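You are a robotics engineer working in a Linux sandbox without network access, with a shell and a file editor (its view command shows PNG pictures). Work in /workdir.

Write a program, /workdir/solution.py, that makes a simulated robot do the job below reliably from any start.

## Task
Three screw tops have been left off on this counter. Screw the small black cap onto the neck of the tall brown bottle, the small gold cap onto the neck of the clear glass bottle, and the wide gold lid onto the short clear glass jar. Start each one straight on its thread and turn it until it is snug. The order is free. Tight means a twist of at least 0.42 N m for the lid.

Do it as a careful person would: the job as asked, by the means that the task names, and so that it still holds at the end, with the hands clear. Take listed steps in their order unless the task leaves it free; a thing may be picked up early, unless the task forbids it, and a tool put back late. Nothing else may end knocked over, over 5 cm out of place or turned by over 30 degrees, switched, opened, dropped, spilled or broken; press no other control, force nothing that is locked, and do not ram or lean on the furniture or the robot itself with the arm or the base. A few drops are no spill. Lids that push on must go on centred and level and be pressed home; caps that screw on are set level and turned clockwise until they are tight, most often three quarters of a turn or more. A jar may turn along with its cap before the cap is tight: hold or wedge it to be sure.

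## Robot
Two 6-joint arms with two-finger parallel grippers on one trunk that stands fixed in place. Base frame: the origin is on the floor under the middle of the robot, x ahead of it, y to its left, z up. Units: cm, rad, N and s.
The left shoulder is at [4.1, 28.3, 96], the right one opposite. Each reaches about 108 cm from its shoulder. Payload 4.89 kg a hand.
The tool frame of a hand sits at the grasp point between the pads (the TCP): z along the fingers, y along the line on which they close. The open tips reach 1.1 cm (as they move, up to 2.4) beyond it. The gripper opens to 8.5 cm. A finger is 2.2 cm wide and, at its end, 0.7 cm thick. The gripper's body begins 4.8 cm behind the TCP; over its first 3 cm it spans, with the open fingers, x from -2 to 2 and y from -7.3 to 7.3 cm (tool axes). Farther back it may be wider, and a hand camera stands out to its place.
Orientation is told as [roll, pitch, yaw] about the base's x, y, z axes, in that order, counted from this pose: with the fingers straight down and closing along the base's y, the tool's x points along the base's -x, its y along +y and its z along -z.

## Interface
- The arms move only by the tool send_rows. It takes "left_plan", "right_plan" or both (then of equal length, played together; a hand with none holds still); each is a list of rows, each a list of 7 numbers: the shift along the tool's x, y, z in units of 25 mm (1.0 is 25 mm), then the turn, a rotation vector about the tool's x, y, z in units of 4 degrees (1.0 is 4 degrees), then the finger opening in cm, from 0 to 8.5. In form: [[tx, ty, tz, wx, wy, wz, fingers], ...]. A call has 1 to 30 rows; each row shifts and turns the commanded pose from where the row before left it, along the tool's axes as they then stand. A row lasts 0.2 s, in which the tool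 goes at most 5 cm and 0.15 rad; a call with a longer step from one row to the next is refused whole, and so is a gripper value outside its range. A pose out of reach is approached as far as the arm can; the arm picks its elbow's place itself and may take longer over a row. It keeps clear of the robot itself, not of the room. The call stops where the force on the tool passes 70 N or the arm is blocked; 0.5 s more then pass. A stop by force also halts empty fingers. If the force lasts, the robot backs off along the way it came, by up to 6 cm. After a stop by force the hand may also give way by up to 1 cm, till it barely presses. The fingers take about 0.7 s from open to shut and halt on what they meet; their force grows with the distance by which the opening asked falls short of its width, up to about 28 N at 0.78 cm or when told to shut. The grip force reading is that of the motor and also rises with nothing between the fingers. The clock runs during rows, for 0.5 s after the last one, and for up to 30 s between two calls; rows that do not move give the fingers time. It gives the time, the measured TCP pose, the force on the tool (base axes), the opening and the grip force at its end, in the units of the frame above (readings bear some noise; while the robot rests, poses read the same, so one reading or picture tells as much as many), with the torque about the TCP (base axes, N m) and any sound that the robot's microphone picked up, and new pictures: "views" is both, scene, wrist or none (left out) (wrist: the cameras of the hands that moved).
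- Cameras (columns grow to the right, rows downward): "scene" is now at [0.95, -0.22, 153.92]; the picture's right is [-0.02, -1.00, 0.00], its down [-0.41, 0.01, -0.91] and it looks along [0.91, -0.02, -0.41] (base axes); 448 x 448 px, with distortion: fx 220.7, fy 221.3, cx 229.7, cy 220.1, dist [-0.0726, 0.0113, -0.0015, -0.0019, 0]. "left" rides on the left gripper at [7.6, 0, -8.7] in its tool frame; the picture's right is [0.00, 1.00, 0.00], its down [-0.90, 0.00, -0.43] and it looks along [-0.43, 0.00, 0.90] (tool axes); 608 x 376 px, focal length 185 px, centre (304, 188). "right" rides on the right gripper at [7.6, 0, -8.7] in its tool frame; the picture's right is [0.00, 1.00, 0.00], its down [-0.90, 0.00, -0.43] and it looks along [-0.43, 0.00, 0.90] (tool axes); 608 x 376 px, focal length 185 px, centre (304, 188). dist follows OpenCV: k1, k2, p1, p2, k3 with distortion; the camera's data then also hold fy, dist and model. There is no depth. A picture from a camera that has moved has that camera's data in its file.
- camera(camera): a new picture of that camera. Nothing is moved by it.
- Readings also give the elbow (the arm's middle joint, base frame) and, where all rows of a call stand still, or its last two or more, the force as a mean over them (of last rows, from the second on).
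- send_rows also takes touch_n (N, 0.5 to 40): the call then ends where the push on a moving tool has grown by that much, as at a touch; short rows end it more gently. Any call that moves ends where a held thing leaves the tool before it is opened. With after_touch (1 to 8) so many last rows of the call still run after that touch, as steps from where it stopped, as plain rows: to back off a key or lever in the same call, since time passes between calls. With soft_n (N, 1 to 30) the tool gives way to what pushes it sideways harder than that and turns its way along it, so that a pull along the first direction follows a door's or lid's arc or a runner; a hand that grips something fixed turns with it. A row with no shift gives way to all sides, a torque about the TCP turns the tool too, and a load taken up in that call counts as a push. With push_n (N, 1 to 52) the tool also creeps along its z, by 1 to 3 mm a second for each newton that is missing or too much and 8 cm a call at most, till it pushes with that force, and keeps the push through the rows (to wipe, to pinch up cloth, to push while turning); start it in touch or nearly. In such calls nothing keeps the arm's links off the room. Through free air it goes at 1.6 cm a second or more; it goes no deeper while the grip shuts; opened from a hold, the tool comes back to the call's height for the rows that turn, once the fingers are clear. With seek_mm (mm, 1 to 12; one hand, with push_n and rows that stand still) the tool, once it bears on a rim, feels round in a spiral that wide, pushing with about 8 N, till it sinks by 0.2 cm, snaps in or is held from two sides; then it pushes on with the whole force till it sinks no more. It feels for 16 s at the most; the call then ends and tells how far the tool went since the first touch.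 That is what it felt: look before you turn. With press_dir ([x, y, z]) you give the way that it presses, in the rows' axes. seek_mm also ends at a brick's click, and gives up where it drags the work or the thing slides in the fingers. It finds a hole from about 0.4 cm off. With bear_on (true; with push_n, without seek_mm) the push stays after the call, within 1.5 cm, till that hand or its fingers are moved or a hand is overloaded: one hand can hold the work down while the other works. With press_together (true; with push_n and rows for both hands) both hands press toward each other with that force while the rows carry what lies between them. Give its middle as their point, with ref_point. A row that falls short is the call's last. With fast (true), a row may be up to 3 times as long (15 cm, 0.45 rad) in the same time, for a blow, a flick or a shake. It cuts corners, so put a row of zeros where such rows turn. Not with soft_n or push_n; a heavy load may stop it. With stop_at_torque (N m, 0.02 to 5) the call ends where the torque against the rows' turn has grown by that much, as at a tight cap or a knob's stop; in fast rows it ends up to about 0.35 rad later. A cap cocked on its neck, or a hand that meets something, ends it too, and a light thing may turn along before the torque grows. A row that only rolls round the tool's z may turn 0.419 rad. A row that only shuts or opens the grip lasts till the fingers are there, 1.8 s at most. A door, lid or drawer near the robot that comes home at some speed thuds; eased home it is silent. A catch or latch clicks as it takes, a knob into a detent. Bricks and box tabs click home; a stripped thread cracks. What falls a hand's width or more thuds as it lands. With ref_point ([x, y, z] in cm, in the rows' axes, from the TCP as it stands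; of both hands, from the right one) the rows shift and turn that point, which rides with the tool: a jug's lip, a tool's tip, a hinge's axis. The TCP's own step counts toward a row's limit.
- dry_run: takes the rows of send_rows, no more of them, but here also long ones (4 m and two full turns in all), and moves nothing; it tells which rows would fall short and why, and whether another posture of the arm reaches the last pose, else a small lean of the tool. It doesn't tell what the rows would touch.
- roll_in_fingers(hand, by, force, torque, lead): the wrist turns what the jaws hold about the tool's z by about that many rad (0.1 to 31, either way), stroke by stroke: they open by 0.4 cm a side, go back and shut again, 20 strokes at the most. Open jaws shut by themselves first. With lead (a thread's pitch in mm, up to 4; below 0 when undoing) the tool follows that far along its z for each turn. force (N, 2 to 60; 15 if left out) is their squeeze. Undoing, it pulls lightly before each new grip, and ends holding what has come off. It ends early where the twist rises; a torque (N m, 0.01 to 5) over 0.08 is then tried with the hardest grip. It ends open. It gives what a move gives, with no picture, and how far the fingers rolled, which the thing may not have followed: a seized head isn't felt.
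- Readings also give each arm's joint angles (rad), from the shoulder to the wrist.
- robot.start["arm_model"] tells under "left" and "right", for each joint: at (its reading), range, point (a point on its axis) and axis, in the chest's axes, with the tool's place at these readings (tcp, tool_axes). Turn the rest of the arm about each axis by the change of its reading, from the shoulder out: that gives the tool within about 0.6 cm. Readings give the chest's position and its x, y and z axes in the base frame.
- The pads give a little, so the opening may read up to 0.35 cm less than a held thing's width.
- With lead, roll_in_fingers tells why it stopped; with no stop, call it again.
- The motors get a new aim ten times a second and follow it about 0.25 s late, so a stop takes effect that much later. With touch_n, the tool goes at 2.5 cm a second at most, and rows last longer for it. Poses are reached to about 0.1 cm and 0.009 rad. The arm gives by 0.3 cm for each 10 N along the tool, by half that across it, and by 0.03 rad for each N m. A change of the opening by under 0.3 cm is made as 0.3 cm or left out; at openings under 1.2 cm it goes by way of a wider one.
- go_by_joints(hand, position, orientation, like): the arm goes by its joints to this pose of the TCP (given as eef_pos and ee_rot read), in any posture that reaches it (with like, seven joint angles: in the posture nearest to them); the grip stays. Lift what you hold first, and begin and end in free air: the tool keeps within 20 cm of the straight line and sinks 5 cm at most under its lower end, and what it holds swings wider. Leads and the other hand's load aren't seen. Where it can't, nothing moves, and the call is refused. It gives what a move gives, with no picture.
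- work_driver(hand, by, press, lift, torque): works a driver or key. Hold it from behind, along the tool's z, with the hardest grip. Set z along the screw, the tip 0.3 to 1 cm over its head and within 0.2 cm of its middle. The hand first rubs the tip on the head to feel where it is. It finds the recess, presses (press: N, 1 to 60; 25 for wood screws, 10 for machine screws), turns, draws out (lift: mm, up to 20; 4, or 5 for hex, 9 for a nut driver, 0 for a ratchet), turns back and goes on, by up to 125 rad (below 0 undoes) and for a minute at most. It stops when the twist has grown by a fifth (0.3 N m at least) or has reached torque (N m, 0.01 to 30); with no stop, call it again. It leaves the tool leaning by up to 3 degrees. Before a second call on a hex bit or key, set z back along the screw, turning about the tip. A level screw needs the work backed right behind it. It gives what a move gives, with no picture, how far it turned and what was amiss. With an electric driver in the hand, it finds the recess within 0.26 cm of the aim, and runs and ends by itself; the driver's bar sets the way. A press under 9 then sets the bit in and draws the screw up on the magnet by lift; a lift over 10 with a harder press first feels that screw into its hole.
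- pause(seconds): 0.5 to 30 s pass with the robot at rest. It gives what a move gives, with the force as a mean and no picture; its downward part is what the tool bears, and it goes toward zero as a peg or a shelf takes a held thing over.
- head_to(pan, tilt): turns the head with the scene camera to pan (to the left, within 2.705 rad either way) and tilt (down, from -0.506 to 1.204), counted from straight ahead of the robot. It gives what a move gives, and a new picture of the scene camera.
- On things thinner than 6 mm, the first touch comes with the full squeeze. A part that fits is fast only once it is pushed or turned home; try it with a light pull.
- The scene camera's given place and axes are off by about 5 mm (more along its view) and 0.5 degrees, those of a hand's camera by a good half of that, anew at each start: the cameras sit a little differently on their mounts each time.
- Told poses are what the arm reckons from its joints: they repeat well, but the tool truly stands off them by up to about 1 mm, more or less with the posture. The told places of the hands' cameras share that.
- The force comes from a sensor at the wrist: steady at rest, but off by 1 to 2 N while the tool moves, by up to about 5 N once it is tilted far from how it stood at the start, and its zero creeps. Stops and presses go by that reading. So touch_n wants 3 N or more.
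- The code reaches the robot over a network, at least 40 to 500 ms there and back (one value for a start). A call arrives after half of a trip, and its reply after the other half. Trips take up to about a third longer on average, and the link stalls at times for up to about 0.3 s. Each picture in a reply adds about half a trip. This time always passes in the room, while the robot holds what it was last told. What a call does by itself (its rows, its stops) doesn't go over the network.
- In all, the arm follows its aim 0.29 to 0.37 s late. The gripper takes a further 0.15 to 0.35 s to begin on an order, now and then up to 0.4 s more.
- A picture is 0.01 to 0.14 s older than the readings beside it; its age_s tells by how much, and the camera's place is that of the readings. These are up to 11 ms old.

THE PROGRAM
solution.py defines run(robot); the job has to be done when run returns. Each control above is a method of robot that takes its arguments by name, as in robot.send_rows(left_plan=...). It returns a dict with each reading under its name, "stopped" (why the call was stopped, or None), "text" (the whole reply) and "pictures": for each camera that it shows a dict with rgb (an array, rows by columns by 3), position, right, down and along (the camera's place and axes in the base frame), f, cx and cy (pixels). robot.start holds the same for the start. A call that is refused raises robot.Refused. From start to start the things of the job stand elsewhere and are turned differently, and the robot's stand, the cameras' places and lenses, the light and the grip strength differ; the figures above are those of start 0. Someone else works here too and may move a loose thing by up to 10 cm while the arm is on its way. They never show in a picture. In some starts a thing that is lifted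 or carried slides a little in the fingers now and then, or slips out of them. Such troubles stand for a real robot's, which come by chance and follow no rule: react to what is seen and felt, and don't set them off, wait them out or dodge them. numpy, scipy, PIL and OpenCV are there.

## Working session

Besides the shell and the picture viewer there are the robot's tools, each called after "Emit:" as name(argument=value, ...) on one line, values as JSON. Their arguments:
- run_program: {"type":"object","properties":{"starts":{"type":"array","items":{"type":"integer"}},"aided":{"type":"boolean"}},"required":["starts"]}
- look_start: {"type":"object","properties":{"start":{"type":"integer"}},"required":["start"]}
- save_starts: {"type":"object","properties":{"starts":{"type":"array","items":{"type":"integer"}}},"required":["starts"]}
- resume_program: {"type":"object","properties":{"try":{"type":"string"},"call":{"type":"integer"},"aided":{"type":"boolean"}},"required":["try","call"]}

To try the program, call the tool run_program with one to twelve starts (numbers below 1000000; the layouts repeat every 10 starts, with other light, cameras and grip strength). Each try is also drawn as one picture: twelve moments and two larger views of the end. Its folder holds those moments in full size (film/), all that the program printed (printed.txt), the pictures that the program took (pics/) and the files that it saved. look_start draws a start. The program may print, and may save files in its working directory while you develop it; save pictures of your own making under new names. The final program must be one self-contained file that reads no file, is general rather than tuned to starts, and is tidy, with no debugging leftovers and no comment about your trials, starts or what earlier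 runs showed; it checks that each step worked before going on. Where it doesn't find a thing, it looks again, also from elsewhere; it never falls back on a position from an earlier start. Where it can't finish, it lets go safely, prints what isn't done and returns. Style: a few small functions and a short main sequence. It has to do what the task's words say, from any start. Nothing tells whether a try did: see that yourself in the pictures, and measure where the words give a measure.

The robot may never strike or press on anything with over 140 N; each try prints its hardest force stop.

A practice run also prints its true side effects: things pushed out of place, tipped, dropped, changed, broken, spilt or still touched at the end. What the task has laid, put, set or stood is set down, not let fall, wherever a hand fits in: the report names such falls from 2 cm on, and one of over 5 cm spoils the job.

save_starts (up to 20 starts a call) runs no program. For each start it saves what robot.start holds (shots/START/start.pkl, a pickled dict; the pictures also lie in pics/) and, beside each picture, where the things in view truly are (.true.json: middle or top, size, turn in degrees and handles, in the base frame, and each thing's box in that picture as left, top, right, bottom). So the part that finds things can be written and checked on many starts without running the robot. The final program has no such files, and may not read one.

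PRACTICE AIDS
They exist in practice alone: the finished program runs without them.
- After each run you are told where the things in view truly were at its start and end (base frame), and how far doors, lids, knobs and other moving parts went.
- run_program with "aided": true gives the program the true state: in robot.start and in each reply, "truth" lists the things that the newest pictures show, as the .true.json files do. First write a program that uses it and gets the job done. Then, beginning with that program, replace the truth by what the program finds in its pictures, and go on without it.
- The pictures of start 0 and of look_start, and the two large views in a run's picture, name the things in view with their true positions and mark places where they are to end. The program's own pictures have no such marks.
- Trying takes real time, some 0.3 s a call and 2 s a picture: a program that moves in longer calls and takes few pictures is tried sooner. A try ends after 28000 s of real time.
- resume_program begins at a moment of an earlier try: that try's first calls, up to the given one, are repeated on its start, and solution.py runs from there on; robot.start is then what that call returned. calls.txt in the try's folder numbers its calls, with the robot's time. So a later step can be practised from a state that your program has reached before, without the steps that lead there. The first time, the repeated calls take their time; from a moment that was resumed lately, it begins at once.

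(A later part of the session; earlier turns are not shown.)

```bash
cd /workdir && cat src/1_model.py src/3_vision.py
```

```text
"""Screws three loose tops onto their bottles and jar.

One hand takes a vessel from the side and stands it where the other hand reaches it from above.
That hand sets the top on and turns it tight; then the vessel goes back to its place.
Lengths are in cm and angles in degrees, in the robot's base frame unless told otherwise.
"""
from collections import Counter
from dataclasses import dataclass, replace
from itertools import combinations, product

import cv2
import numpy as np
from scipy import ndimage, optimize
from scipy.sparse import csgraph, csr_matrix
from scipy.spatial.transform import Rotation

COUNTER = 88.0
UP = np.array([0.0, 0.0, 1.0])
OPEN = 8.5


class Trouble(Exception):
    """A step did not work out; the hands let go and the counter is looked over again."""


@dataclass(frozen=True)
class Thing:
    """A round thing: its colour, the score from which it counts as seen, and its outline as (radius, height).

    A vessel also has a ring round its neck (radius, height), a top, and a grip from the side
    (height, distance short of its axis, lean of the hand).
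    """
    name: str
    colour: str
    clarity: float
    profile: tuple
    ring: tuple = None
    top: 'Thing' = None
    grip: tuple = None

    @property
    def radius(self):
        return self.profile[1][0]

    @property
    def height(self):
        return self.profile[-1][1]

    @property
    def seat(self):
        """How high above a vessel's foot the rim of its top lies once that is on."""
        return self.height + 0.45 - self.top.height

    @property
    def columns(self):
        """Upright cylinders (radius, height) that hold the thing, a vessel with its top on."""
        if not self.top:
            return [(self.radius, self.height)]
        return [(self.radius, (self.profile[2][1] + self.profile[3][1]) / 2), (self.top.radius, self.height + 0.7)]


VESSELS = (
    Thing('brown bottle', 'brown', 0.2, ((2.7, 0), (3.03, 0.7), (3.03, 12.2), (1.37, 16.6), (1.37, 18.8)), (1.5, 17.1),
          Thing('black cap', 'black', 0.65, ((1.67, 0), (1.67, 1.6))), (9.0, 0.1, 89)),
    Thing('clear bottle', 'milky', 0.35, ((3.0, 0), (3.3, 0.5), (3.3, 8.3), (1.65, 10.6), (1.65, 12.8)), (1.8, 11.12),
          Thing('gold cap', 'gold', 0.42, ((2.0, 0), (2.0, 1.6))), (6.3, 0.1, 84)),
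    Thing('jar', 'greenish', 0.3, ((3.75, 0), (4.0, 0.5), (4.0, 4.9), (3.2, 6.6), (3.1, 8.3)), (3.2, 6.73),
          Thing('gold lid', 'gold', 0.65, ((3.4, 0), (3.4, 1.5))), (4.4, 0.4, 77)),
)


def ramp(value, zero, one):
    return np.clip((value - zero) / (one - zero), 0, 1)


def level(heading):
    """The level unit vectors at the headings."""
    angle = np.radians(heading)
    return np.stack([np.cos(angle), np.sin(angle), np.zeros_like(angle)], -1)


def apart(points, other):
    """The level distances between points."""
    return np.hypot(points[..., 0] - other[..., 0], points[..., 1] - other[..., 1])


def circle(radius, height, count=48):
    return radius * level(np.arange(count) * 360 / count) + height * UP


def grid(*axes):
    """All combinations of the values on the axes, one to a row."""
    return np.stack(np.meshgrid(*axes, indexing='ij'), -1).reshape(-1, len(axes)).astype(float)


# ---------------------------------------------------------------- seeing

CAMERA = np.array([7.63, 0.0, -8.67])

# How well a pixel fits a colour, from its log brightness, redness and blueness against the bare wood.
COLOURS = {
    'wood': lambda light, red, blue: ramp(abs(red), 0.12, 0.07) * ramp(abs(blue), 0.16, 0.09) * ramp(light, -1.2, -0.8),
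    'brown': lambda light, red, blue: ramp(red, 0.12, 0.25),
    'milky': lambda light, red, blue: ramp(blue, 0.02, 0.08) * ramp(blue, 0.36, 0.26),
    'greenish': lambda light, red, blue: ramp(red, -0.015, -0.05) * ramp(blue, 0.08, 0.02),
    'black': lambda light, red, blue: ramp(light, -0.6, -1.0) * ramp(blue, 0.03, 0.15),
    'gold': lambda light, red, blue: ramp(blue, -0.1, -0.25) * ramp(red, 0.26, 0.18) * ramp(red, -0.15, -0.08),
}


class View:
    """A picture from a hand's camera, with its colours taken relative to the counter's wood."""

    def __init__(self, picture, tcp, tool, mount):
        self.tcp, self.tool = tcp, tool
        self.told = tcp + tool @ CAMERA, np.array([picture['right'], picture['down'], picture['along']])
        self.remount(np.zeros(6) if mount is None else mount)
        self.focal = picture['f']
        self.centre = np.array([picture['cx'], picture['cy']]) - 0.5
        self.log = np.log(cv2.GaussianBlur(picture['rgb'].astype(np.float32), (0, 0), 0.7) + 6)
        red, green, blue = np.moveaxis(self.log, -1, 0)
        tones = np.dstack([green, red - green, blue - green])
        self.tones = tones - self.wood_tone(tones)

    def remount(self, mount):
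        """Corrects the camera's told pose by a shift and a turn along its own axes."""
        place, axes = self.told
        self.place = place + mount[:3] @ axes
        self.axes = Rotation.from_rotvec(mount[3:], degrees=True).as_matrix() @ axes

    def wood_tone(self, tones):
        found = self.sample(tones, grid(np.arange(70, 125), np.arange(-60, 61), [COUNTER]))
        found = found[np.isfinite(found[:, 0])]
        if len(found) < 50:
            found = tones.reshape(-1, 3)
        found = found[found[:, 0] > np.percentile(found[:, 0], 80) - 0.7]
        found = found[found[:, 2] < np.percentile(found[:, 2], 30) + 0.15]
        return np.median(found, 0).astype(np.float32)

    def pixels(self, points):
        local = (points - self.place) @ self.axes.T
        depth = np.where(local[..., 2:] > 1, local[..., 2:], np.nan)
        return self.centre + self.focal * local[..., :2] / depth

    def read(self, image, pixels):
        """The image's values at the pixels, NaN outside the picture."""
        flat = np.nan_to_num(pixels.reshape(-1, 2), nan=-9).astype(np.float32)
        table = np.resize(flat, (len(flat) // 512 + 1, 512, 2))
        values = cv2.remap(image, table, None, cv2.INTER_LINEAR, borderValue=(np.nan,) * 4)
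        return values.reshape(-1, *image.shape[2:])[:len(flat)].reshape(pixels.shape[:-1] + image.shape[2:])

    def sample(self, image, points):
        return self.read(image, self.pixels(points))

    def colour(self, name):
        return COLOURS[name](*np.moveaxis(self.tones, -1, 0)).astype(np.float32)


def calibrate(views):
    """The error of a camera's mount, from the edges of its own open fingers and palm in some views."""
    edges = np.array([[(x0, y0 * side, z0), (x1, y1 * side, z1)] for side in (1, -1) for x0, y0, z0, x1, y1, z1 in (
        (-1.06, 4.26, -2.2, -1.06, 4.26, 0.7), (-0.8, 4.26, 1.11, 0.8, 4.26, 1.11), (1.0, 0.85, -4.79, 1.0, 1.3, -4.79))])
    bright = np.exp(np.max([view.log.mean(-1) for view in views], 0))
    view, mount = views[-1], np.zeros(6)
    lines = view.tcp + np.linspace(edges[:, 0], edges[:, 1], 8, axis=1) @ view.tool.T

    def project(trial):
        view.remount(trial)
        return view.pixels(lines)

    for reach, weights in ((16, [1, 1, 0, 1, 1, 0]), (16, 1), (6, 1), (4, 1)):
        pixels = project(mount)
        middle, across = pixels.mean(1), (pixels[:, -1] - pixels[:, 0])[:, ::-1] * [1, -1]
        across *= np.sign(np.sum(across * (view.pixels(view.tcp) - middle), 1))[:, None] / np.hypot(*across.T)[:, None]
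        steps = np.arange(-reach, reach, 0.1)
        profiles = view.read(bright, pixels[:, :, None] + steps[:, None] * across[:, None, None]).mean(1)
        seen = middle + across * steps[ndimage.gaussian_filter1d(profiles, 8, order=1).argmax(1), None]
        result = optimize.least_squares(
            lambda m: np.r_[np.sum((project(m).mean(1) - seen) * across, 1) * weights / 0.12, m / 0.3], mount)
        mount = result.x
    return mount if np.abs(result.fun[:6]).max() < 4 else np.zeros(6)


def mean(values):
    """The mean along the last axis, in which what lies outside the picture counts as nothing."""
    return np.nan_to_num(values).mean(-1)


def contrast(step):
    """The size of a step in log colour; hue counts for more than brightness."""
    light = step.mean(-1)
    return np.sqrt(light ** 2 + 6 * np.sum((step - light[..., None]) ** 2, -1))


def curve_score(view, curve, feet, width=0.0):
    """How clearly a closed curve shows over each foot: as a step in colour, or as a line of some width."""
    middle = feet.mean(0) + curve
    along = np.roll(view.pixels(middle), -1, 0) - np.roll(view.pixels(middle), 1, 0)
    reach = 1.8 + width / 2 * view.focal / np.linalg.norm(middle[0] - view.place) if width else 1.2
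    along *= reach / (np.linalg.norm(along, axis=1, keepdims=True) + 1e-9)
    pixels, across = view.pixels(feet[:, None] + curve), along[:, ::-1] * [1, -1]
    inner, outer = view.read(view.log, pixels - across), view.read(view.log, pixels + across)
    if width:
        strength = contrast((inner + outer) / 2 - view.read(view.log, pixels)) - contrast(outer - inner) / 2
    else:
        strength = contrast(outer - inner) - contrast(view.read(view.log, pixels + along) - view.read(view.log, pixels - along))
    return mean(strength / (np.abs(strength) + 0.3))


def silhouette(view, foot, profile):
    """Evenly spaced points, counted from its foot, on the outline of a convex round body."""
    points = np.vstack([circle(*section) for section in profile])
    pixels = np.nan_to_num(view.pixels(foot + points)).astype(np.float32)
    hull = cv2.convexHull(pixels, returnPoints=False)[:, 0]
    hull = np.r_[hull, hull[0]]
    run = np.r_[0, np.cumsum(np.linalg.norm(np.diff(pixels[hull], axis=0), axis=1))]
    return np.stack([np.interp(np.arange(48) / 48 * run[-1], run, values) for values in points[hull].T], -1)


def shape_score(view, thing, feet, capped=False):
    """How clearly the thing's edges show for each foot; of a vessel, with its neck ring or its top."""
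    if thing.top:
        outline = curve_score(view, silhouette(view, feet.mean(0), thing.profile[:-1]), feet)
        if capped:
            return (outline + shape_score(view, thing.top, feet + thing.seat * UP)) / 2
        return (outline + 2 * curve_score(view, circle(*thing.ring), feet, 0.34)) / 3
    face, rim = (thing.radius - 0.05, thing.height - 0.05), (thing.radius - 0.05, 0.05)
    return (curve_score(view, circle(*face), feet) + curve_score(view, silhouette(view, feet.mean(0), [face, rim]), feet)) / 2


def colour_score(view, thing, feet):
    """How much more of the thing's colour lies within its outline than beside it, for each foot."""
    image = view.colour(thing.colour)
    if thing.top:
        heights = np.linspace(0.1, 0.8, 6) * thing.height
        radii = np.interp(heights, *np.transpose(thing.profile)[::-1])[:, None]
        side = np.cross(feet - view.place, UP)
        side = side[:, None] / np.linalg.norm(side, axis=1)[:, None, None]
        axis = feet[:, None] + heights[:, None] * UP
        inside = np.hstack([axis + side * radii * k for k in (-0.65, 0, 0.65)])
        beside = np.hstack([axis + side * (radii + 1) * k for k in (-1, 1)])
    else:
        inside = feet[:, None] + circle(0.7 * thing.radius, 0.8 * thing.height, 10)
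        beside = feet[:, None] + circle(thing.radius + 1.2, 0.5 * thing.height, 12)
    return mean(view.sample(image, inside)) - mean(view.sample(image, beside))


def fit(views, thing, foot, capped=False, span=1.5, axes=np.eye(3)[:2], spacings=(0.2, 0.04)):
    """The score and the foot of a thing's best fit to the views, shifted from a guess along two axes."""
    for spacing in spacings:
        steps = np.arange(-span, span + 0.01, spacing)
        feet = foot + grid(steps, steps) @ axes
        scores = np.mean([shape_score(view, thing, feet, capped) for view in views], 0)
        foot, span = feet[scores.argmax()], 1.5 * spacing
    return scores.max(), foot


def search(views, thing, found):
    """The foot of a thing anywhere on the counter, clear of the things found so far; None if it is not seen."""
    xs, ys = np.arange(68, 116), np.arange(-60, 61)
    feet, capped = grid(xs, ys, [COUNTER]), thing.top not in found
    colours = np.mean([colour_score(view, thing, feet) for view in views], 0)
    for other, foot in found.items():
        colours[apart(feet, foot) < other.radius + thing.radius - 1] = -1
    peaks = np.flatnonzero(colours == ndimage.maximum_filter(colours.reshape(len(xs), len(ys)), 5).ravel())
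    candidates = []
    for peak in peaks[np.argsort(-colours[peaks])[:4]]:
        shape, foot = fit(views, thing, feet[peak], capped, 1.8, spacings=(0.3, 0.08))
        candidates.append((shape + np.mean([colour_score(view, thing, foot[None]) for view in views]) / 2, foot))
    score, foot = max(candidates, key=lambda candidate: candidate[0])
    return foot if score > thing.clarity else None


def find_again(views, thing, foot, capped, span=1.5):
    """The exact foot of a thing that is expected near a place; the last of the views has to show it there."""
    _, foot = fit(views, thing, foot, capped, span)
    if fit(views[-1:], thing, foot, capped, 0.15, spacings=[0.15])[0] < 0.18:
        raise Trouble(f'The {thing.name} is not where it was.')
    return foot


def find_held(view, top):
    """Where the foot of a held top is, in the tool's axes."""
    foot = view.tcp + view.tool[:, 2] * (0.4 + finger_reach(2 * top.radius))
    ray = (foot - view.place) / np.linalg.norm(foot - view.place)
    score, foot = fit([view], top, foot, span=1.2, axes=np.array([ray, np.cross(ray, view.tool[:, 1])]))
    if score < 0.42:
        raise Trouble(f'The {top.name} sits askew in the fingers.')
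    return (foot - view.tcp) @ view.tool


MAP_CORNER = np.array([60.0, -70.0, COUNTER])
MAP_SHAPE = (60, 141, 34)


def map_counter(views, feet):
    """The counter's front edge, and the distance in 1 cm cells to whatever else stands on it.

    A cell is free if some view shows bare wood behind it.
    """
    cells = MAP_CORNER + grid(*map(np.arange, MAP_SHAPE)).reshape(MAP_SHAPE + (3,))
    wood = np.array([np.nan_to_num(view.sample(view.colour('wood'), cells[:, :, :16])) for view in views]).max(0)
    bare = np.sort([np.nan_to_num(view.sample(view.colour('wood'), cells[:, 30:110, 0])) for view in views], 0)[len(views) // 2]
    edge = MAP_CORNER[0] + np.argmin(np.cumsum(np.median(bare, 1)[:35] - 0.6)) + 0.5
    solid = (wood < 0.5) & (cells[:, :, :16, 0] > edge + 3)
    for thing, foot in feet.items():
        solid &= (apart(cells[:, :, :1], foot) > thing.radius + 2) | (np.arange(16) > thing.height + 4)
    parts, _ = ndimage.label(solid)
    bulky = parts * ndimage.binary_opening(solid, np.ones((2, 2, 2)))
    solid &= np.isin(parts, parts[:, :, 0]) & np.isin(parts, bulky[:, :, 4:])
    heights = (solid * np.arange(16)).max(2)
    heights[heights == 15] = MAP_SHAPE[2] - 10
    return edge, ndimage.distance_transform_edt(np.arange(MAP_SHAPE[2]) >= heights[:, :, None]) - 0.5
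```

```bash
cd /workdir && cat src/6_job.py; cat dev/wrap.py; cat dev/data.py; cat dev/show.py
```

```text
# ---------------------------------------------------------------- the steps of the job

SNUG, TIGHT = 0.46, 0.56
LOOKOUTS = ((((71, 38, 118), 0, 25), ((71, 13, 118), 0, 25), ((80, 26, 122), -15, 20)),
            (((78, 44, 119), -20, 15), ((84, 8, 119), -25, 20), ((66, 24, 116), 0, 35)))


def look_over(arm, lookouts):
    """Views of the counter from one hand; its first ones also tell how its camera is mounted."""
    side, views = SIDE[arm.hand], []
    arm.turn_wrist(False)
    for (x, y, z), heading, lean in lookouts:
        arm.move(pose([x, y * side, z], heading * side, lean, 0))
        views.append(arm.look())
    arm.trail = [resting(arm.hand)]
    arm.withdraw()
    if arm.mount is None:
        arm.mount = calibrate(views)
        for view in views:
            view.remount(arm.mount)
    return views


def survey(arms, tight):
    """Finds the loose tops, the vessels and all else on the counter, from further places if one is missing."""
    things = [vessel.top for vessel in VESSELS[::-1] if vessel not in tight] + [*VESSELS]
    feet, all_views = {}, []
    for lookouts in LOOKOUTS:
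        views = [view for arm in arms.values() for view in look_over(arm, lookouts)]
        all_views += views
        for thing in things:
            if thing not in feet and (foot := search(views, thing, feet)) is not None:
                feet[thing] = foot
        if len(feet) == len(things):
            break
    return Scene(feet, *map_counter(all_views, feet))


def take(arm, scene, thing, angle):
    """From above, closes the hand on a thing, looking again on the way; gives the thing's foot."""
    foot, views = scene.feet[thing], []

    def way():
        return way_in(arm.hand, gripping(arm.hand, thing, foot, angle))

    arm.gap = opening(thing)
    if apart(arm.pose, foot) > 1:
        arm.move(way()[0])
    for part in (0.5, 1, 1) if thing.top else (1, 1):
        views.append(arm.look())
        foot = find_again(views, thing, foot, scene.capped(thing))
        high, near, _ = way()
        arm.creep(high + part * (near - high))
    arm.creep(way()[2])
    arm.shut(thing)
    return foot


def carry(arm, poses):
    """Carries the load low over the counter, sets it down and lets go."""
    if len(poses) > 1:
        arm.move(*shifted(np.array([arm.pose, *poses[1:]]), LIFT * UP), pace=1.6)
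        arm.set_down()
    else:
        arm.open(opening(arm.load))


def move_thing(arm, scene, route):
    arm.turn_wrist(bool(route.thing.top))
    take(arm, scene, route.thing, route.angles[0])
    carry(arm, route.poses)
    arm.withdraw()


def hold(holder, screwer, vessel, foot, capped):
    """Gets the holding hand squarely round the vessel, as the other hand sees it; gives the vessel's foot."""
    for _ in range(3):
        foot = find_again([screwer.look()], vessel, foot, capped, 2.4)
        along = level(holder.pose[3])
        shortfall = (foot - holder.pose[:3]) @ along - vessel.grip[1]
        if abs(shortfall) < 0.6:
            return foot
        holder.open(OPEN)
        holder.creep(shifted(holder.pose, shortfall * along))
        holder.shut(vessel)
    raise Trouble(f'The {vessel.name} does not stay in the {holder.hand} hand.')


def set_on(arm, vessel, foot, heading):
    """Lowers the held top level on to the neck until it sinks to the thread, and lets go."""
    seat = screwing(arm.hand, vessel, foot, heading, 0.2)
    for reach in (5, 8):
        arm.move(shifted(seat, 2.2 * UP))
        seat[:3] = foot + (vessel.seat + 0.15) * UP - tool_axes(seat) @ find_held(arm.look(), vessel.top)
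        arm.move(shifted(seat, 1.6 * UP))
        if not arm.touches(shifted(seat, -UP), 4, 0.2):
            break
        for options in ({}, {'seek_mm': reach}):
            arm.press(6, **options)
            if arm.pose[2] < seat[2] + 0.4:
                arm.open(opening(vessel.top))
                return
    raise Trouble(f'The {vessel.top.name} did not find the neck.')


def stroke(arm, top, start, end, torque):
    """Turns the top once, but no further than to this twist, and lets go; tells whether it ran free."""
    arm.move(start)
    arm.shut(top)
    free = arm.follow([end], 1, 7, stop_at_torque=torque)
    arm.open(2 * top.radius + 1)
    return free


def run_down(arm, top, start, end):
    """Turns the top clockwise to the end of its thread; one that binds too soon is undone again."""
    for count in range(12):
        if stroke(arm, top, start, end, 0.2):
            continue
        if count * STROKE + arm.pose[5] - start[5] > 150:
            return
        for _ in range(360 // STROKE):
            stroke(arm, top, end, start, 1.0)
        break
    raise Trouble(f'The {top.name} did not run down its thread.')


def tighten(arm, top, start, end):
    """Turns the top on in small steps until the wrist feels that it is tight."""
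    arm.move(start)
    zero, twist = arm.read('ft_torque')[2], 0
    arm.shut(top)
    while twist < TIGHT and arm.pose[5] < end[5]:
        arm.move(arm.pose + [0, 0, 0, 0, 0, np.clip((TIGHT - twist) / 0.03, 1.5, 8)])
        twist = max(twist, arm.read('ft_torque')[2] - zero)
    arm.open(opening(top))
    if twist < SNUG:
        raise Trouble(f'The {top.name} took only {twist:.2f} N m.')


def screw_on(holder, screwer, scene, route):
    """With the vessel in the holding hand, fetches its top, sets it on and turns it tight."""
    vessel, heading = route.thing, route.angles[-1]
    screwer.gap = opening(vessel.top)
    screwer.move(*way_to_neck(route))
    foot = hold(holder, screwer, vessel, route.path[-1], scene.capped(vessel))
    if not scene.capped(vessel):
        over, raised, near, grip = plan_fetch(scene, route)[1]
        screwer.move(over, raised)
        take(screwer, scene, vessel.top, grip[5])
        screwer.move(near, raised, over, pace=2.5)
        set_on(screwer, vessel, foot, heading)
        screwer.move(screwing(screwer.hand, vessel, foot, heading, 4))
        foot = (foot + find_again([screwer.look()], vessel, foot, True)) / 2
    start, end = (screwing(screwer.hand, vessel, foot, heading, 0, turn) for turn in (-STROKE / 2, STROKE / 2))
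    screwer.move(shifted(start, 3 * UP))
    screwer.creep(start)
    run_down(screwer, vessel.top, start, end)
    tighten(screwer, vessel.top, start, end)


def do_job(arms, scene, job, tight):
    for route in job.clearing:
        move_thing(arms[route.hand], scene, route)
        scene = scene.after(route)
    route, vessel = job.route, job.route.thing
    holder, screwer = arms[route.hand], arms[OTHER[route.hand]]
    screwer.turn_wrist(False)
    holder.turn_wrist(True)
    route.path[0] = take(holder, scene, vessel, route.angles[0])
    carry(holder, route.poses)
    holder.move(route.poses[-1])
    holder.shut(vessel)
    screw_on(holder, screwer, scene, route)
    tight.add(vessel)
    screwer.withdraw()
    carry(holder, route.poses[::-1])
    holder.withdraw()


def let_go(arms):
    """Withdraws both hands, the upper one first; tells whether they got clear."""
    for _ in range(3):
        try:
            for arm in sorted(arms.values(), key=lambda arm: sideways(arm.pose)):
                arm.withdraw()
            return True
        except Trouble as trouble:
            print(trouble)
    return False


def run(robot):
    arms = {hand: Arm(robot, hand) for hand in SIDE}
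    homes, tight, attempts, astray = {}, set(), Counter(), []
    for _ in range(16):
        try:
            scene = survey(arms, tight)
            homes = {**scene.feet, **homes}
            seen = [vessel for vessel in VESSELS if vessel in scene.feet]
            astray = [vessel for vessel in seen if apart(scene.feet[vessel], homes[vessel]) > 3.5]
            waiting = [v for v in seen if v not in tight and sum(attempts[v, hand] for hand in SIDE) < 4]
            if job := choose_job(scene, waiting, attempts):
                attempts[job.route.thing, job.route.hand] += 1
                do_job(arms, scene, job, tight)
            elif route := cheapest(plan_return(scene, hand, v, homes[v]) for hand in SIDE for v in astray):
                move_thing(arms[route.hand], scene, route)
            else:
                break
        except Trouble as trouble:
            print(trouble)
            if not let_go(arms):
                break
    for vessel in VESSELS:
        print(f"The {vessel.top.name} is {'' if vessel in tight else 'NOT '}tight on the {vessel.name}"
              f"{', which is NOT back in its place' if vessel in astray else ''}.")


# ================= dev wrapper (not part of the final program)
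import pickle, traceback, sys, time
np.set_printoptions(precision=2, suppress=True, linewidth=220)
SIZE = {6.2: 'brown bottle', 6.6: 'clear bottle', 8.0: 'jar', 3.4: 'black cap', 4.0: 'gold cap', 6.8: 'gold lid'}
LOG, TRUE, NOTES, CALLS, CLOCK, ARMS = [], {}, [], [], [0], []


def rs(r):
    return f"{r.hand} {r.thing.name} a={r.angles[0]:.0f}/{r.angles[-1]:.0f} {r.path[0][:2].round(0)}->{r.path[-1][:2].round(0)}"


def note(*a):
    a = [round(float(x), 2) if isinstance(x, (float, np.floating)) else x for x in a]
    NOTES.append(f'[{CLOCK[0]:.0f} c{len(CALLS)} #{len(LOG) - 1}] ' + ' '.join(map(str, a)))


class Spy:
    def __init__(self, robot):
        self.robot, self.start = robot, robot.start
    def __getattr__(self, name):
        if name == 'Refused':
            return self.robot.Refused
        def call(**kw):
            r = getattr(self.robot, name)(**kw)
            CLOCK[0] = r.get('clock', CLOCK[0])
            h = kw.get('hand') or ('left' if 'left_plan' in kw else 'right')
            st = [f.name for f in traceback.extract_stack()[:-1] if f.name not in ('call', 'play', 'send', 'follow', '<genexpr>', 'run', '<module>', 'inner')]
            CALLS.append(f"{len(CALLS) + 1} {CLOCK[0]:.1f} {h[0]} {'/'.join(st[-3:])} n={len(kw.get(h + '_plan', []))} {np.array(r[h + '_eef_pos'])} F{np.array(r[h + '_wrist_force'])} "
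                         f"T{np.array(r[h + '_ft_torque'])} g{r[h + '_finger_gap']} {r['stopped'] or ''}")
            seen = {}
            for t in r.get('truth', []):
                if t['name'] in ('lid', 'almond oil bottle', 'gift bottle', 'empty salt jar') and r.get('pictures'):
                    seen[SIZE[t['size'][0]]] = np.array([*t['centre'][:2], t['foot_top_z'][0], t['tilt'], t['yaw']])
            TRUE.update(seen)
            if r.get('stopped') and 'as much as was asked' not in r['stopped'] and 'torque grew' not in r['stopped'] and 'seek_mm' not in kw:
                note('STOP', name, r['stopped'])
            extra = [l for l in r['text'].split('\n') if l and not l.startswith(('left', 'right', 'chest', 'head pan', 'clock', 'stopped in'))]
            if extra and not r.get('pictures'): note('TEXT', extra)
            if r.get('pictures'):
                pics = {k: {**p, 'rgb': cv2.imencode('.png', p['rgb'])[1]} for k, p in r['pictures'].items()}
                LOG.append({**{k: v for k, v in r.items() if k not in ('truth', 'text')}, 'pictures': pics, 'true': dict(TRUE), 'seen': list(seen),
                            'from': st[-3:], 'ctx': {a.hand: (a.load and a.load.name, a.pose.copy(), a.mount) for a in ARMS}})
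            return r
        return call


def spy_on(name, after, owner=None):
    inner_ = getattr(owner, name) if owner else globals()[name]
    def inner(*a, **k):
        result = inner_(*a, **k)
        after(result, *a, **k)
        return result
    setattr(owner, name, inner) if owner else globals().__setitem__(name, inner)


def err(name, foot):
    return (foot - TRUE[name][:3])[:2] if name in TRUE else ''


def on_fit(result, views, thing, foot, capped=False, span=1.5, **k):
    if span == 0.15:
        LOG[-1]['ask'] = (thing.name, foot.copy(), bool(capped))
        note('see', LOG[-1]['from'][-2], thing.name, 'capped' * bool(capped), foot[:2], result[0], 'err', err(thing.name, foot), TRUE.get(thing.top.name, '') if capped else '')
    elif 'axes' in k:
        v = views[0]
        note('held', thing.name, (result[1] - v.tcp) @ v.tool, result[0], 'true', (TRUE[thing.name][:3] - v.tcp) @ v.tool if TRUE else '')


spy_on('__init__', lambda _, arm, *a: ARMS.append(arm), Arm)
spy_on('fit', on_fit)
spy_on('calibrate', lambda m, v: note('mount', m))
spy_on('survey', lambda s, *a: note('SURVEY', s.edge, ' '.join(f'{t.name} {f[:2].round(1)}' + (f'({apart(f, TRUE[t.name]):.1f})' if t.name in TRUE else '') for t, f in s.feet.items())))
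spy_on('choose_job', lambda j, *a: note('JOB', j and f'{j.cost:.0f} ' + '; '.join(map(rs, [*j.clearing, j.route]))))
spy_on('move_thing', lambda _, arm, scene, route: note('moved', rs(route)))
spy_on('press', lambda _, arm, f, **k: note('press', k, arm.pose[:3], 'over seat', arm.pose[2] - sys._getframe(2).f_locals['seat'][2], arm.read('wrist_force'), (arm.reply['stopped'] or '')[30:60]), Arm)
spy_on('stroke', lambda free, arm, top, start, end, t: free or note('bound at', sys._getframe(2).f_locals.get('count', 0) * STROKE + arm.pose[5] - start[5]))
spy_on('open', lambda _, arm, gap: sys._getframe(2).f_code.co_name == 'tighten' and note('twist', sys._getframe(2).f_locals['twist'], 'at', arm.pose[5] - sys._getframe(2).f_locals['start'][5]), Arm)
_print = print
def print(*a):
    note('SAID', *a); _print(*a)

_run = run
def run(robot):
    try:
        _run(Spy(robot))
    except Exception:
        note('CRASH', traceback.format_exc())
        _print(traceback.format_exc()[-600:])
    finally:
        open('notes.txt', 'w').write('\n'.join(NOTES) + '\n')
        open('trace.txt', 'w').write('\n'.join(CALLS) + '\n')
        pickle.dump(LOG, open('log.pkl', 'wb'))
import pickle, glob, sys, time, numpy as np
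np.set_printoptions(precision=2, suppress=True, linewidth=200)
def src(*parts):
    g={}
    for p in sorted(glob.glob('/workdir/src/*.py')):
        if not parts or p.split('/')[-1][0] in parts: exec(compile(open(p).read(),p,'exec'),g)
    return g
SIZE={6.2:'brown bottle',6.6:'clear bottle',8.0:'jar',3.4:'black cap',4.0:'gold cap',6.8:'gold lid'}
def truths(r):
    T={}
    for t in r.get('truth',[]):
        if t['name'] in ('lid','almond oil bottle','gift bottle','empty salt jar'):
            T[SIZE[t['size'][0]]]=np.array([*t['centre'][:2],t['foot_top_z'][0]])
    return T
def survey(d):
    L=pickle.load(open(d+'/log.pkl','rb')); T={}
    for r in L: T.update(truths(r))
    return L,T
from scipy.spatial.transform import Rotation
def tpose(r,h): return np.array(r[h+'_eef_pos']), Rotation.from_euler('xyz',r[h+'_ee_rot']).as_matrix()@np.diag([-1.,1,-1])
def calviews(G,L):
    V=[]; M={}
    for h in ('left','right'):
        rs=[r for r in L if h in r['pictures']]
        vs=[G['View'](r['pictures'][h],None) for r in rs]
        M[h],ok=G['calibrate'](vs,*tpose(rs[-1],h))
        if not ok: print('CAL BAD',h,M[h])
        for v in vs: v.remount(M[h])
        V+=vs
    return V,M
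import cv2
def load(d):
    L=pickle.load(open(glob.glob(f'/workdir/runs/{d}/log.pkl')[0],'rb'))
    for r in L:
        for p in r['pictures'].values(): p['rgb']=cv2.imdecode(p['rgb'],-1)
    return L
def sheet(ims,cols,scale=1.0,out='/workdir/dev/m.png'):
    ims=[cv2.resize(np.ascontiguousarray(i),None,fx=scale,fy=scale,interpolation=cv2.INTER_CUBIC) for i in ims]
    while len(ims)%cols: ims.append(ims[0]*0)
    cv2.imwrite(out,np.vstack([np.hstack(ims[i:i+cols]) for i in range(0,len(ims),cols)])[...,::-1])
def pic(r,tag=''):
    h,p=next(iter(r['pictures'].items())); im=p['rgb'].copy(); cv2.putText(im,f'{tag} {h}',(3,14),0,.5,(255,255,0)); return im
from data import *
L=load(sys.argv[1]); ks=[int(k) for k in sys.argv[2].split(',')]
for k in ks:
    r=L[k]; h=list(r['pictures'])[0]; print(k,h,r['from'][-1],r[h+'_eef_pos'],r['ctx'][h][1][3:],r[h+'_wrist_force'],r[h+'_finger_gap'])
sheet([pic(L[k],k) for k in ks],int(sys.argv[3]) if len(sys.argv)>3 else 2,float(sys.argv[4]) if len(sys.argv)>4 else 1)
```

```bash
cd /workdir && cat src/2_arm.py src/4_plan.py
```

```text
# ---------------------------------------------------------------- the shape and reach of the arms

SIDE = {'left': 1.0, 'right': -1.0}
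OTHER = {'left': 'right', 'right': 'left'}
SHOULDER = {hand: np.array([6.0, 42.0 * side, 96.0]) for hand, side in SIDE.items()}
UPPER_ARM, FOREARM, WRIST_OFFSET, WRIST, HAND = 42.5, 39.2, 13.35, 10.0, 24.2
FINGERS_DOWN = np.diag([-1.0, 1.0, -1.0])
ROLL_LIMIT = 166


def pose(tcp, heading, lean, roll):
    """Tool poses as x, y, z, heading, lean from straight down, and roll about the fingers."""
    return np.stack(np.broadcast_arrays(*np.moveaxis(np.asarray(tcp, float), -1, 0), heading, lean, roll), -1)


def shifted(poses, shift):
    return poses + pose(shift, 0, 0, 0)


def sideways(poses):
    """Whether the poses are for a grip from the side, for which the wrist is flipped over."""
    return poses[..., 4] > 55


def tool_axes(poses):
    turns = Rotation.from_euler('ZYZ', poses.reshape(-1, 6)[:, 3:] * [1, -1, -1], degrees=True)
    return (turns.as_matrix() @ FINGERS_DOWN).reshape(poses.shape[:-1] + (3, 3))


def swing(hand, wrist):
    """The heading of the arm's plane with the wrist at these points."""
    x, y, _ = np.moveaxis(wrist - SHOULDER[hand], -1, 0)
    return np.degrees(np.arctan2(y, x) + SIDE[hand] * np.arcsin(WRIST_OFFSET / np.maximum(np.hypot(x, y), 20)))


def posture(hand, poses):
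    """The joint angles (rad), the stretch that the arm has left, and points along its wrist and forearm."""
    side, axes = SIDE[hand], tool_axes(poses)
    wrist = poses[..., :3] - HAND * axes[..., 2]
    heading = swing(hand, wrist)
    out, across = level(heading), level(heading + 90)
    twist = np.arccos(-side * np.sum(across * axes[..., 2], -1) * 0.9999) * np.where(sideways(poses), -1, 1)
    link = np.cross(axes[..., 2], across) / np.sin(twist)[..., None]
    knuckle = wrist - WRIST * link
    end = knuckle + WRIST_OFFSET * side * across
    far, high = np.sum((end - SHOULDER[hand]) * out, -1), end[..., 2] - SHOULDER[hand][2]
    bend = np.arccos(np.clip((far ** 2 + high ** 2 - UPPER_ARM ** 2 - FOREARM ** 2) / (2 * UPPER_ARM * FOREARM), -1, 1))
    tilt = np.arctan2(far, high) - np.arctan2(FOREARM * np.sin(bend), UPPER_ARM + FOREARM * np.cos(bend))
    elbow = SHOULDER[hand] + UPPER_ARM * (np.sin(tilt)[..., None] * out + np.cos(tilt)[..., None] * UP)
    pitch = tilt + bend + np.arctan2(link[..., 2], np.sum(link * out, -1))
    roll = side * np.arctan2(-np.sum(link * axes[..., 1], -1), -np.sum(link * axes[..., 0], -1))
    joints = np.stack([-side * np.radians(heading), tilt, 0 * tilt, bend, pitch, twist, roll], -1)
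    points = [wrist, knuckle, (knuckle + end) / 2, *np.linspace(end, elbow, 5)[:3]]
    return joints, UPPER_ARM + FOREARM - np.hypot(far, high), np.stack(points, -2)


def finger_reach(gap):
    """How far the fingertips stand beyond the TCP at an opening."""
    return np.sqrt(5.7 ** 2 - (gap / 2 - 0.6) ** 2) - 3.3


def body(hand, poses, gap):
    """Spheres (x, y, z, radius) that cover the hand, the wrist and the forearm."""
    knuckle = 3.7 + 0.2 * gap
    fingers = [(0, y * side, z, radius) for side in (1, -1) for y, z, radius in (
        (gap / 2 + 0.2, finger_reach(gap) - 1, 1.1), (gap / 2 + 1, -2.2, 1.5), (knuckle, -5, 2.0), (knuckle - 0.5, -7.5, 2.0))]
    rest = [(0, 0, -8, 3.2), (0, 0, -12, 4.1), (0, 0, -16, 4.1), (0, 0, -20, 4.1), (0, 0, -29, 4.1),
            (-3.6, 0, -10, 2.3), (5.2, 0, -10, 1.6), (8.2, 0, -9.8, 2.1)]
    local = np.array(fingers + rest)
    centres = poses[..., None, :3] + local[:, :3] @ np.swapaxes(tool_axes(poses), -1, -2)
    centres = np.concatenate([centres, posture(hand, poses)[2]], -2)
    radii = np.r_[local[:, 3], 4.5, 5.0, 5.0, 5.5, 4.5, 4.5]
    return np.concatenate([centres, np.broadcast_to(radii[:, None], centres.shape[:-1] + (1,))], -1)


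def pointing_down(hand, tcp, roll):
    """The pose with the fingers as nearly straight down as the arm's reach allows."""
    poses = pose(tcp, swing(hand, tcp), np.arange(0, 31, 5), roll)
    return poses[min(np.sum(posture(hand, poses)[1] < 1.5), len(poses) - 1)]


def resting(hand, from_side=False):
    """The pose in which a hand waits, high and in front of the counter."""
    return pose([60, 40 * SIDE[hand], 120], 0, *((85, 180) if from_side else (0, 0)))


def between(way, shift=2.0, turn=8.0):
    """Poses along a way, at most so many cm and degrees apart; the first is left out."""
    steps = []
    for start, end in zip(way, way[1:]):
        change = end - start
        count = max(np.linalg.norm(change[:3]) / shift, np.abs(change[3:]).sum() / turn, 1)
        steps.extend(np.linspace(start, end, int(np.ceil(count)) + 1)[1:])
    return np.array(steps)


# ---------------------------------------------------------------- planning

CELL = 1.5
STROKE = 60
OVER_ALL = 112.0
TOP_ROLLS = np.arange(-150, 151, 15.0)
HEADINGS = np.arange(-70, 71, 5.0)


@dataclass(frozen=True)
class Scene:
    """The feet of the job's things, the counter's front edge, the distance to all else, and the other arm."""
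    feet: dict
    edge: float
    clutter: np.ndarray
    arm: np.ndarray = None

    def without(self, *things):
        return replace(self, feet={thing: foot for thing, foot in self.feet.items() if thing not in things})

    def after(self, route):
        return replace(self, feet={**self.feet, route.thing: route.path[-1]})

    def with_arm(self, hand, held_pose, gap):
        """The robot itself keeps a wide berth round an arm's wrist and forearm."""
        spheres = body(hand, held_pose, gap)
        spheres[-6:, 3] += 3
        return replace(self, arm=spheres)

    def at_work(self, route):
        return self.after(route).with_arm(route.hand, route.poses[-1], 2 * route.thing.radius)

    def capped(self, thing):
        return bool(thing.top) and thing.top not in self.feet


@dataclass(frozen=True)
class Route:
    """A low carry by one hand; the angles are its headings on a vessel and its rolls on a top."""
    hand: str
    thing: Thing
    path: np.ndarray
    angles: np.ndarray
    cost: float

    @property
    def poses(self):
        return gripping(self.hand, self.thing, self.path, self.angles)


def opening(thing):
    return OPEN if thing.top else min(OPEN, 2 * thing.radius + 2)


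def gripping(hand, thing, feet, angle):
    """The poses in which a hand holds a thing: a vessel from the side, a top from above."""
    if thing.top:
        height, short, lean = thing.grip
        return pose(feet + height * UP - short * level(angle), angle, lean, 180)
    return pose(feet + (0.4 + finger_reach(2 * thing.radius)) * UP, swing(hand, feet), 0, angle)


def way_in(hand, grip):
    """The way to a grip: a pose above all things, one just short of the grip, and the grip."""
    if sideways(grip):
        near = shifted(grip, 2.5 * UP - 7.2 * level(grip[3]))
        return [shifted(near, (OVER_ALL + 4 - near[2]) * UP - 3 * level(grip[3])), near, grip]
    heights = max(OVER_ALL, grip[2] + 5), grip[2] + 5
    return [*(pointing_down(hand, np.r_[grip[:2], z], grip[5]) for z in heights), grip]


def crowding(scene, spheres):
    """The cost of each set of spheres for its nearness to things; infinite if it touches a known one."""
    centres, radii = spheres[..., :3], spheres[..., 3]

    def penalty(distances, weight):
        room = (distances - radii).min(-1)
        return np.where(room > 0.3, weight * np.exp(-room), np.inf)

    rough = ndimage.map_coordinates(scene.clutter, np.moveaxis(centres - MAP_CORNER, -1, 0), order=1, mode='nearest')
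    cost = 8 * np.exp(-np.maximum((rough - radii).min(-1), -1))
    for thing, foot in scene.feet.items():
        beside, above = apart(centres, foot), centres[..., 2] - COUNTER
        distances = [np.hypot(np.maximum(beside - radius, 0), np.maximum(above - height, 0)) for radius, height in thing.columns]
        cost += penalty(np.min(distances, 0), 10 if thing.top else 3)
    if scene.arm is not None:
        cost += penalty((np.linalg.norm(centres[..., None, :] - scene.arm[:, :3], axis=-1) - scene.arm[:, 3]).min(-1), 10)
    return cost


def strain(scene, hand, poses, gap):
    """The cost of each pose for reach and for room; infinite if the arm cannot take it."""
    joints, stretch, _ = posture(hand, poses)
    twist = np.abs(np.abs(joints[..., 5]) - np.pi / 2)
    fine = (stretch > 0.3) & (twist < 1.0) & (sideways(poses) | (np.abs(poses[..., 5]) < ROLL_LIMIT))
    cost = np.full(fine.shape, np.inf)
    if fine.any():
        cost[fine] = crowding(scene, body(hand, poses[fine], gap)) + 4 * np.exp(-stretch[fine] / 1.5) + twist[fine] ** 2
    return cost


def footprint(thing, feet):
    return np.concatenate([feet + UP, np.full(feet.shape[:-1] + (1,), thing.radius)], -1)[..., None, :]


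def cheapest_paths(cost, start, entry, turning):
    """Path costs and predecessors on a grid of angle, x and y, from a spot entered at a cost per angle."""
    index = np.arange(cost.size).reshape(cost.shape)
    links = [(np.full(len(entry), cost.size), index[:, start[0], start[1]], entry + 1e-6)]
    moves = [(np.s_[:, 1:], np.s_[:, :-1], 1), (np.s_[:, :, 1:], np.s_[:, :, :-1], 1),
             (np.s_[:, 1:, 1:], np.s_[:, :-1, :-1], 1.41), (np.s_[:, 1:, :-1], np.s_[:, :-1, 1:], 1.41)]
    for here, there, length in moves + turning * [(np.s_[1:], np.s_[:-1], 3)]:
        links.append((index[here], index[there], length * CELL * 0.1 * (1 + cost[here] + cost[there])))
    heads, tails, weights = (np.concatenate([np.ravel(part) for part in parts]) for parts in zip(*links))
    graph = csr_matrix((weights, (heads, tails)), shape=(cost.size + 1,) * 2)
    return csgraph.dijkstra(graph, False, cost.size, return_predecessors=True)


def find_route(scene, hand, thing, goal_cost, turning=False):
    """The cheapest carry of a thing to a spot, with goal_cost(feet, angles) added; None if there is none."""
    start, scene = scene.feet[thing], scene.without(thing)

    def access(foot, angle):
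        way = [resting(hand, bool(thing.top)), *way_in(hand, gripping(hand, thing, foot, angle))]
        return strain(scene.with_arm(OTHER[hand], resting(OTHER[hand]), OPEN), hand, between(way, 3), opening(thing)).max()

    angles = HEADINGS if thing.top else TOP_ROLLS
    entry = np.array([access(start, angle) for angle in angles])
    useful = ndimage.maximum_filter1d(entry < 40, 9 if turning else 1)
    angles, entry = angles[useful], entry[useful]
    if not len(angles):
        return None
    steps = CELL * np.arange(-70, 71)
    xs = start[0] + steps[(start[0] + steps > scene.edge + 2) & (start[0] + steps < 108) | (steps == 0)]
    ys = start[1] + steps[(np.abs(start[1] + steps) < 50) | (steps == 0)]
    feet = grid(xs, ys, [COUNTER])
    ground = crowding(scene, footprint(thing, feet)) + 2 * np.exp(1.5 * (scene.edge + thing.radius + 1.5 - feet[:, 0]))
    cost = ground + strain(scene, hand, gripping(hand, thing, feet, angles[:, None]), 2 * thing.radius)
    first = np.sum(xs < start[0]), np.sum(ys < start[1])
    total, before = cheapest_paths(cost.reshape(-1, len(xs), len(ys)), first, entry, turning)
    ends = np.flatnonzero(total[:-1] < 60)
    layer, cell = np.divmod(ends, len(feet))
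    total = total[ends] + ground[cell] + goal_cost(feet[cell], angles[layer])
    ranked = [(total[i] + access(feet[cell[i]], angles[layer[i]]), i) for i in np.argsort(total)[:60]]
    best, choice = min(ranked, default=(np.inf, None))
    if best > 80:
        return None
    nodes = [ends[choice]]
    while before[nodes[0]] != cost.size:
        nodes.insert(0, before[nodes[0]])
    layer, cell = np.divmod(nodes, len(feet))
    path = np.c_[feet[cell], angles[layer]]
    path[1:-1] = (path[:-2] + path[1:-1] + path[2:]) / 3
    return Route(hand, thing, path[:, :3], path[:, 3], best)


def screwing(hand, vessel, feet, heading, rise=0, turn=0):
    """The poses of the screwing hand on a top, with its camera turned away from the holding hand."""
    tcp = feet + (vessel.seat + 0.45 + finger_reach(2 * vessel.top.radius) + rise) * UP
    facing = swing(hand, feet)
    return pose(tcp, facing, 0, (facing - heading) % 360 - 180 + turn)


def work_cost(scene, hand, vessel, feet, headings):
    """How hard it is for a hand to screw on the top with the vessel held at each foot and heading."""
    poses = [screwing(hand, vessel, feet, headings, *place) for place in ((4, 0), (0, -STROKE / 2), (0, STROKE / 2))]
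    cost = strain(scene.without(vessel, vessel.top), hand, np.array(poses), opening(vessel.top)).max(0)
    return cost if scene.capped(vessel) else cost + 3 * np.exp(vessel.radius + 5.5 - apart(feet, scene.feet[vessel.top]))


def way_to_neck(route):
    """The screwing hand's way from its rest to where it looks down on the held vessel."""
    hand = OTHER[route.hand]
    above = screwing(hand, route.thing, route.path[-1], route.angles[-1], 4)
    return [resting(hand), pointing_down(hand, np.r_[above[:2], max(OVER_ALL, above[2])], above[5]), above]


def plan_fetch(scene, route):
    """The cost of the screwing hand's moves, and its way on from the held vessel to the top's grip."""
    hand, top, to_neck = OTHER[route.hand], route.thing.top, way_to_neck(route)
    _, high, above = to_neck

    def cost(way):
        steps = between(to_neck + way, 3)
        return strain(scene.at_work(route).without(top), hand, steps, opening(top)).max() + 0.01 * len(steps)

    if scene.capped(route.thing):
        return cost([]), []
    options = []
    for roll, z in product(TOP_ROLLS, {above[2], high[2], high[2] + 4}):
        _, near, grip = way_in(hand, gripping(hand, top, scene.feet[top], roll))
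        way = [*(pointing_down(hand, np.r_[place[:2], z], place[5]) for place in (above, grip)), near, grip]
        options.append((cost(way) + 0.1 * (z - above[2]), way))
    return min(options, key=lambda option: option[0])


def pick_cost(scene, hand, top, feet):
    """How hard it is for a hand to pick up a top from each foot."""
    spots, which = np.unique(feet, axis=0, return_inverse=True)
    poses = gripping(hand, top, spots[:, None], TOP_ROLLS[::2])
    return strain(scene.without(top), hand, poses, opening(top)).min(1)[which.ravel()]


def plan_pass(scene, top, route):
    """The carry by which a job's holding hand brings the top into the other hand's reach."""
    return find_route(scene, route.hand, top, lambda feet, _: pick_cost(scene, OTHER[route.hand], top, feet))


def plan_aside(scene, thing, route):
    """The cheapest carry that takes a thing out of the way of a job's route and of its screwing hand."""
    screwer, vessel = OTHER[route.hand], route.thing
    holder = body(route.hand, np.r_[between(way_in(route.hand, route.poses[0]), 3), route.poses], OPEN)
    worker = body(screwer, screwing(screwer, vessel, route.path[-1], route.angles[-1]), OPEN)
    swept = np.vstack([*holder, worker, footprint(vessel, route.path)[:, 0]])
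    swept = swept[swept[:, 2] - swept[:, 3] < COUNTER + thing.height + 1]

    def goal_cost(feet, _):
        spots, which = np.unique(feet, axis=0, return_inverse=True)
        cost = 20 * np.exp(thing.radius - (apart(spots[:, None], swept) - swept[:, 3]).min(1))[which.ravel()]
        return cost + pick_cost(scene.at_work(route), screwer, thing, feet) if thing is vessel.top else cost

    return cheapest(find_route(scene, hand, thing, goal_cost) for hand in SIDE)


def cheapest(plans):
    return min(filter(None, plans), key=lambda plan: plan.cost, default=None)


@dataclass(frozen=True)
class Job:
    """The carries that clear the way, and the vessel's own route to where its top is screwed on."""
    clearing: list
    route: Route
    cost: float


def plan_job(scene, vessel, holder, aside, cost, limit):
    """A job on a vessel with this hand holding it and these things carried aside; None if over the limit."""
    screwer, top, free = OTHER[holder], vessel.top, scene.without(*aside)
    carries = [(plan_aside, thing) for thing in aside]
    if top in scene.feet and posture(screwer, gripping(screwer, top, scene.feet[top], 0))[1] < 1:
        carries.insert(0, (plan_pass, top))
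        cost += 0 if top in aside else np.inf
    cost += sum(10 if thing.top else 4 for _, thing in carries)
    route = cost < limit and find_route(free, holder, vessel, lambda *ends: work_cost(free, screwer, vessel, *ends), True)
    if not route:
        return None
    clearing, cost = [], cost + route.cost
    for planner, thing in carries:
        carry = cost < limit and planner(scene, thing, route)
        if not carry:
            return None
        scene, cost = scene.after(carry), cost + carry.cost
        clearing.append(carry)
    cost += plan_fetch(scene, route)[0]
    return Job(clearing, route, cost) if cost < limit else None


def choose_job(scene, vessels, attempts):
    """The easiest job on any of the vessels, or None; things are carried aside only where it takes that."""
    best = None
    for count, enough in enumerate((12, 22, 40, 0)):
        for vessel, holder in product(vessels, SIDE):
            for aside in combinations(scene.without(vessel).feet, count):
                best = plan_job(scene, vessel, holder, aside, 5 * attempts[vessel, holder] ** 2, best.cost if best else 150) or best
        if best and best.cost < enough:
            break
    return best


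def plan_return(scene, hand, vessel, home):
    """A route that brings a vessel back to its place, or None."""
    route = find_route(scene, hand, vessel, lambda feet, _: np.where(apart(feet, home) < 3, 10 * apart(feet, home), np.inf))
    if route and apart(route.path[-1], home) < CELL:
        route.path[-1] = home
    return route
```

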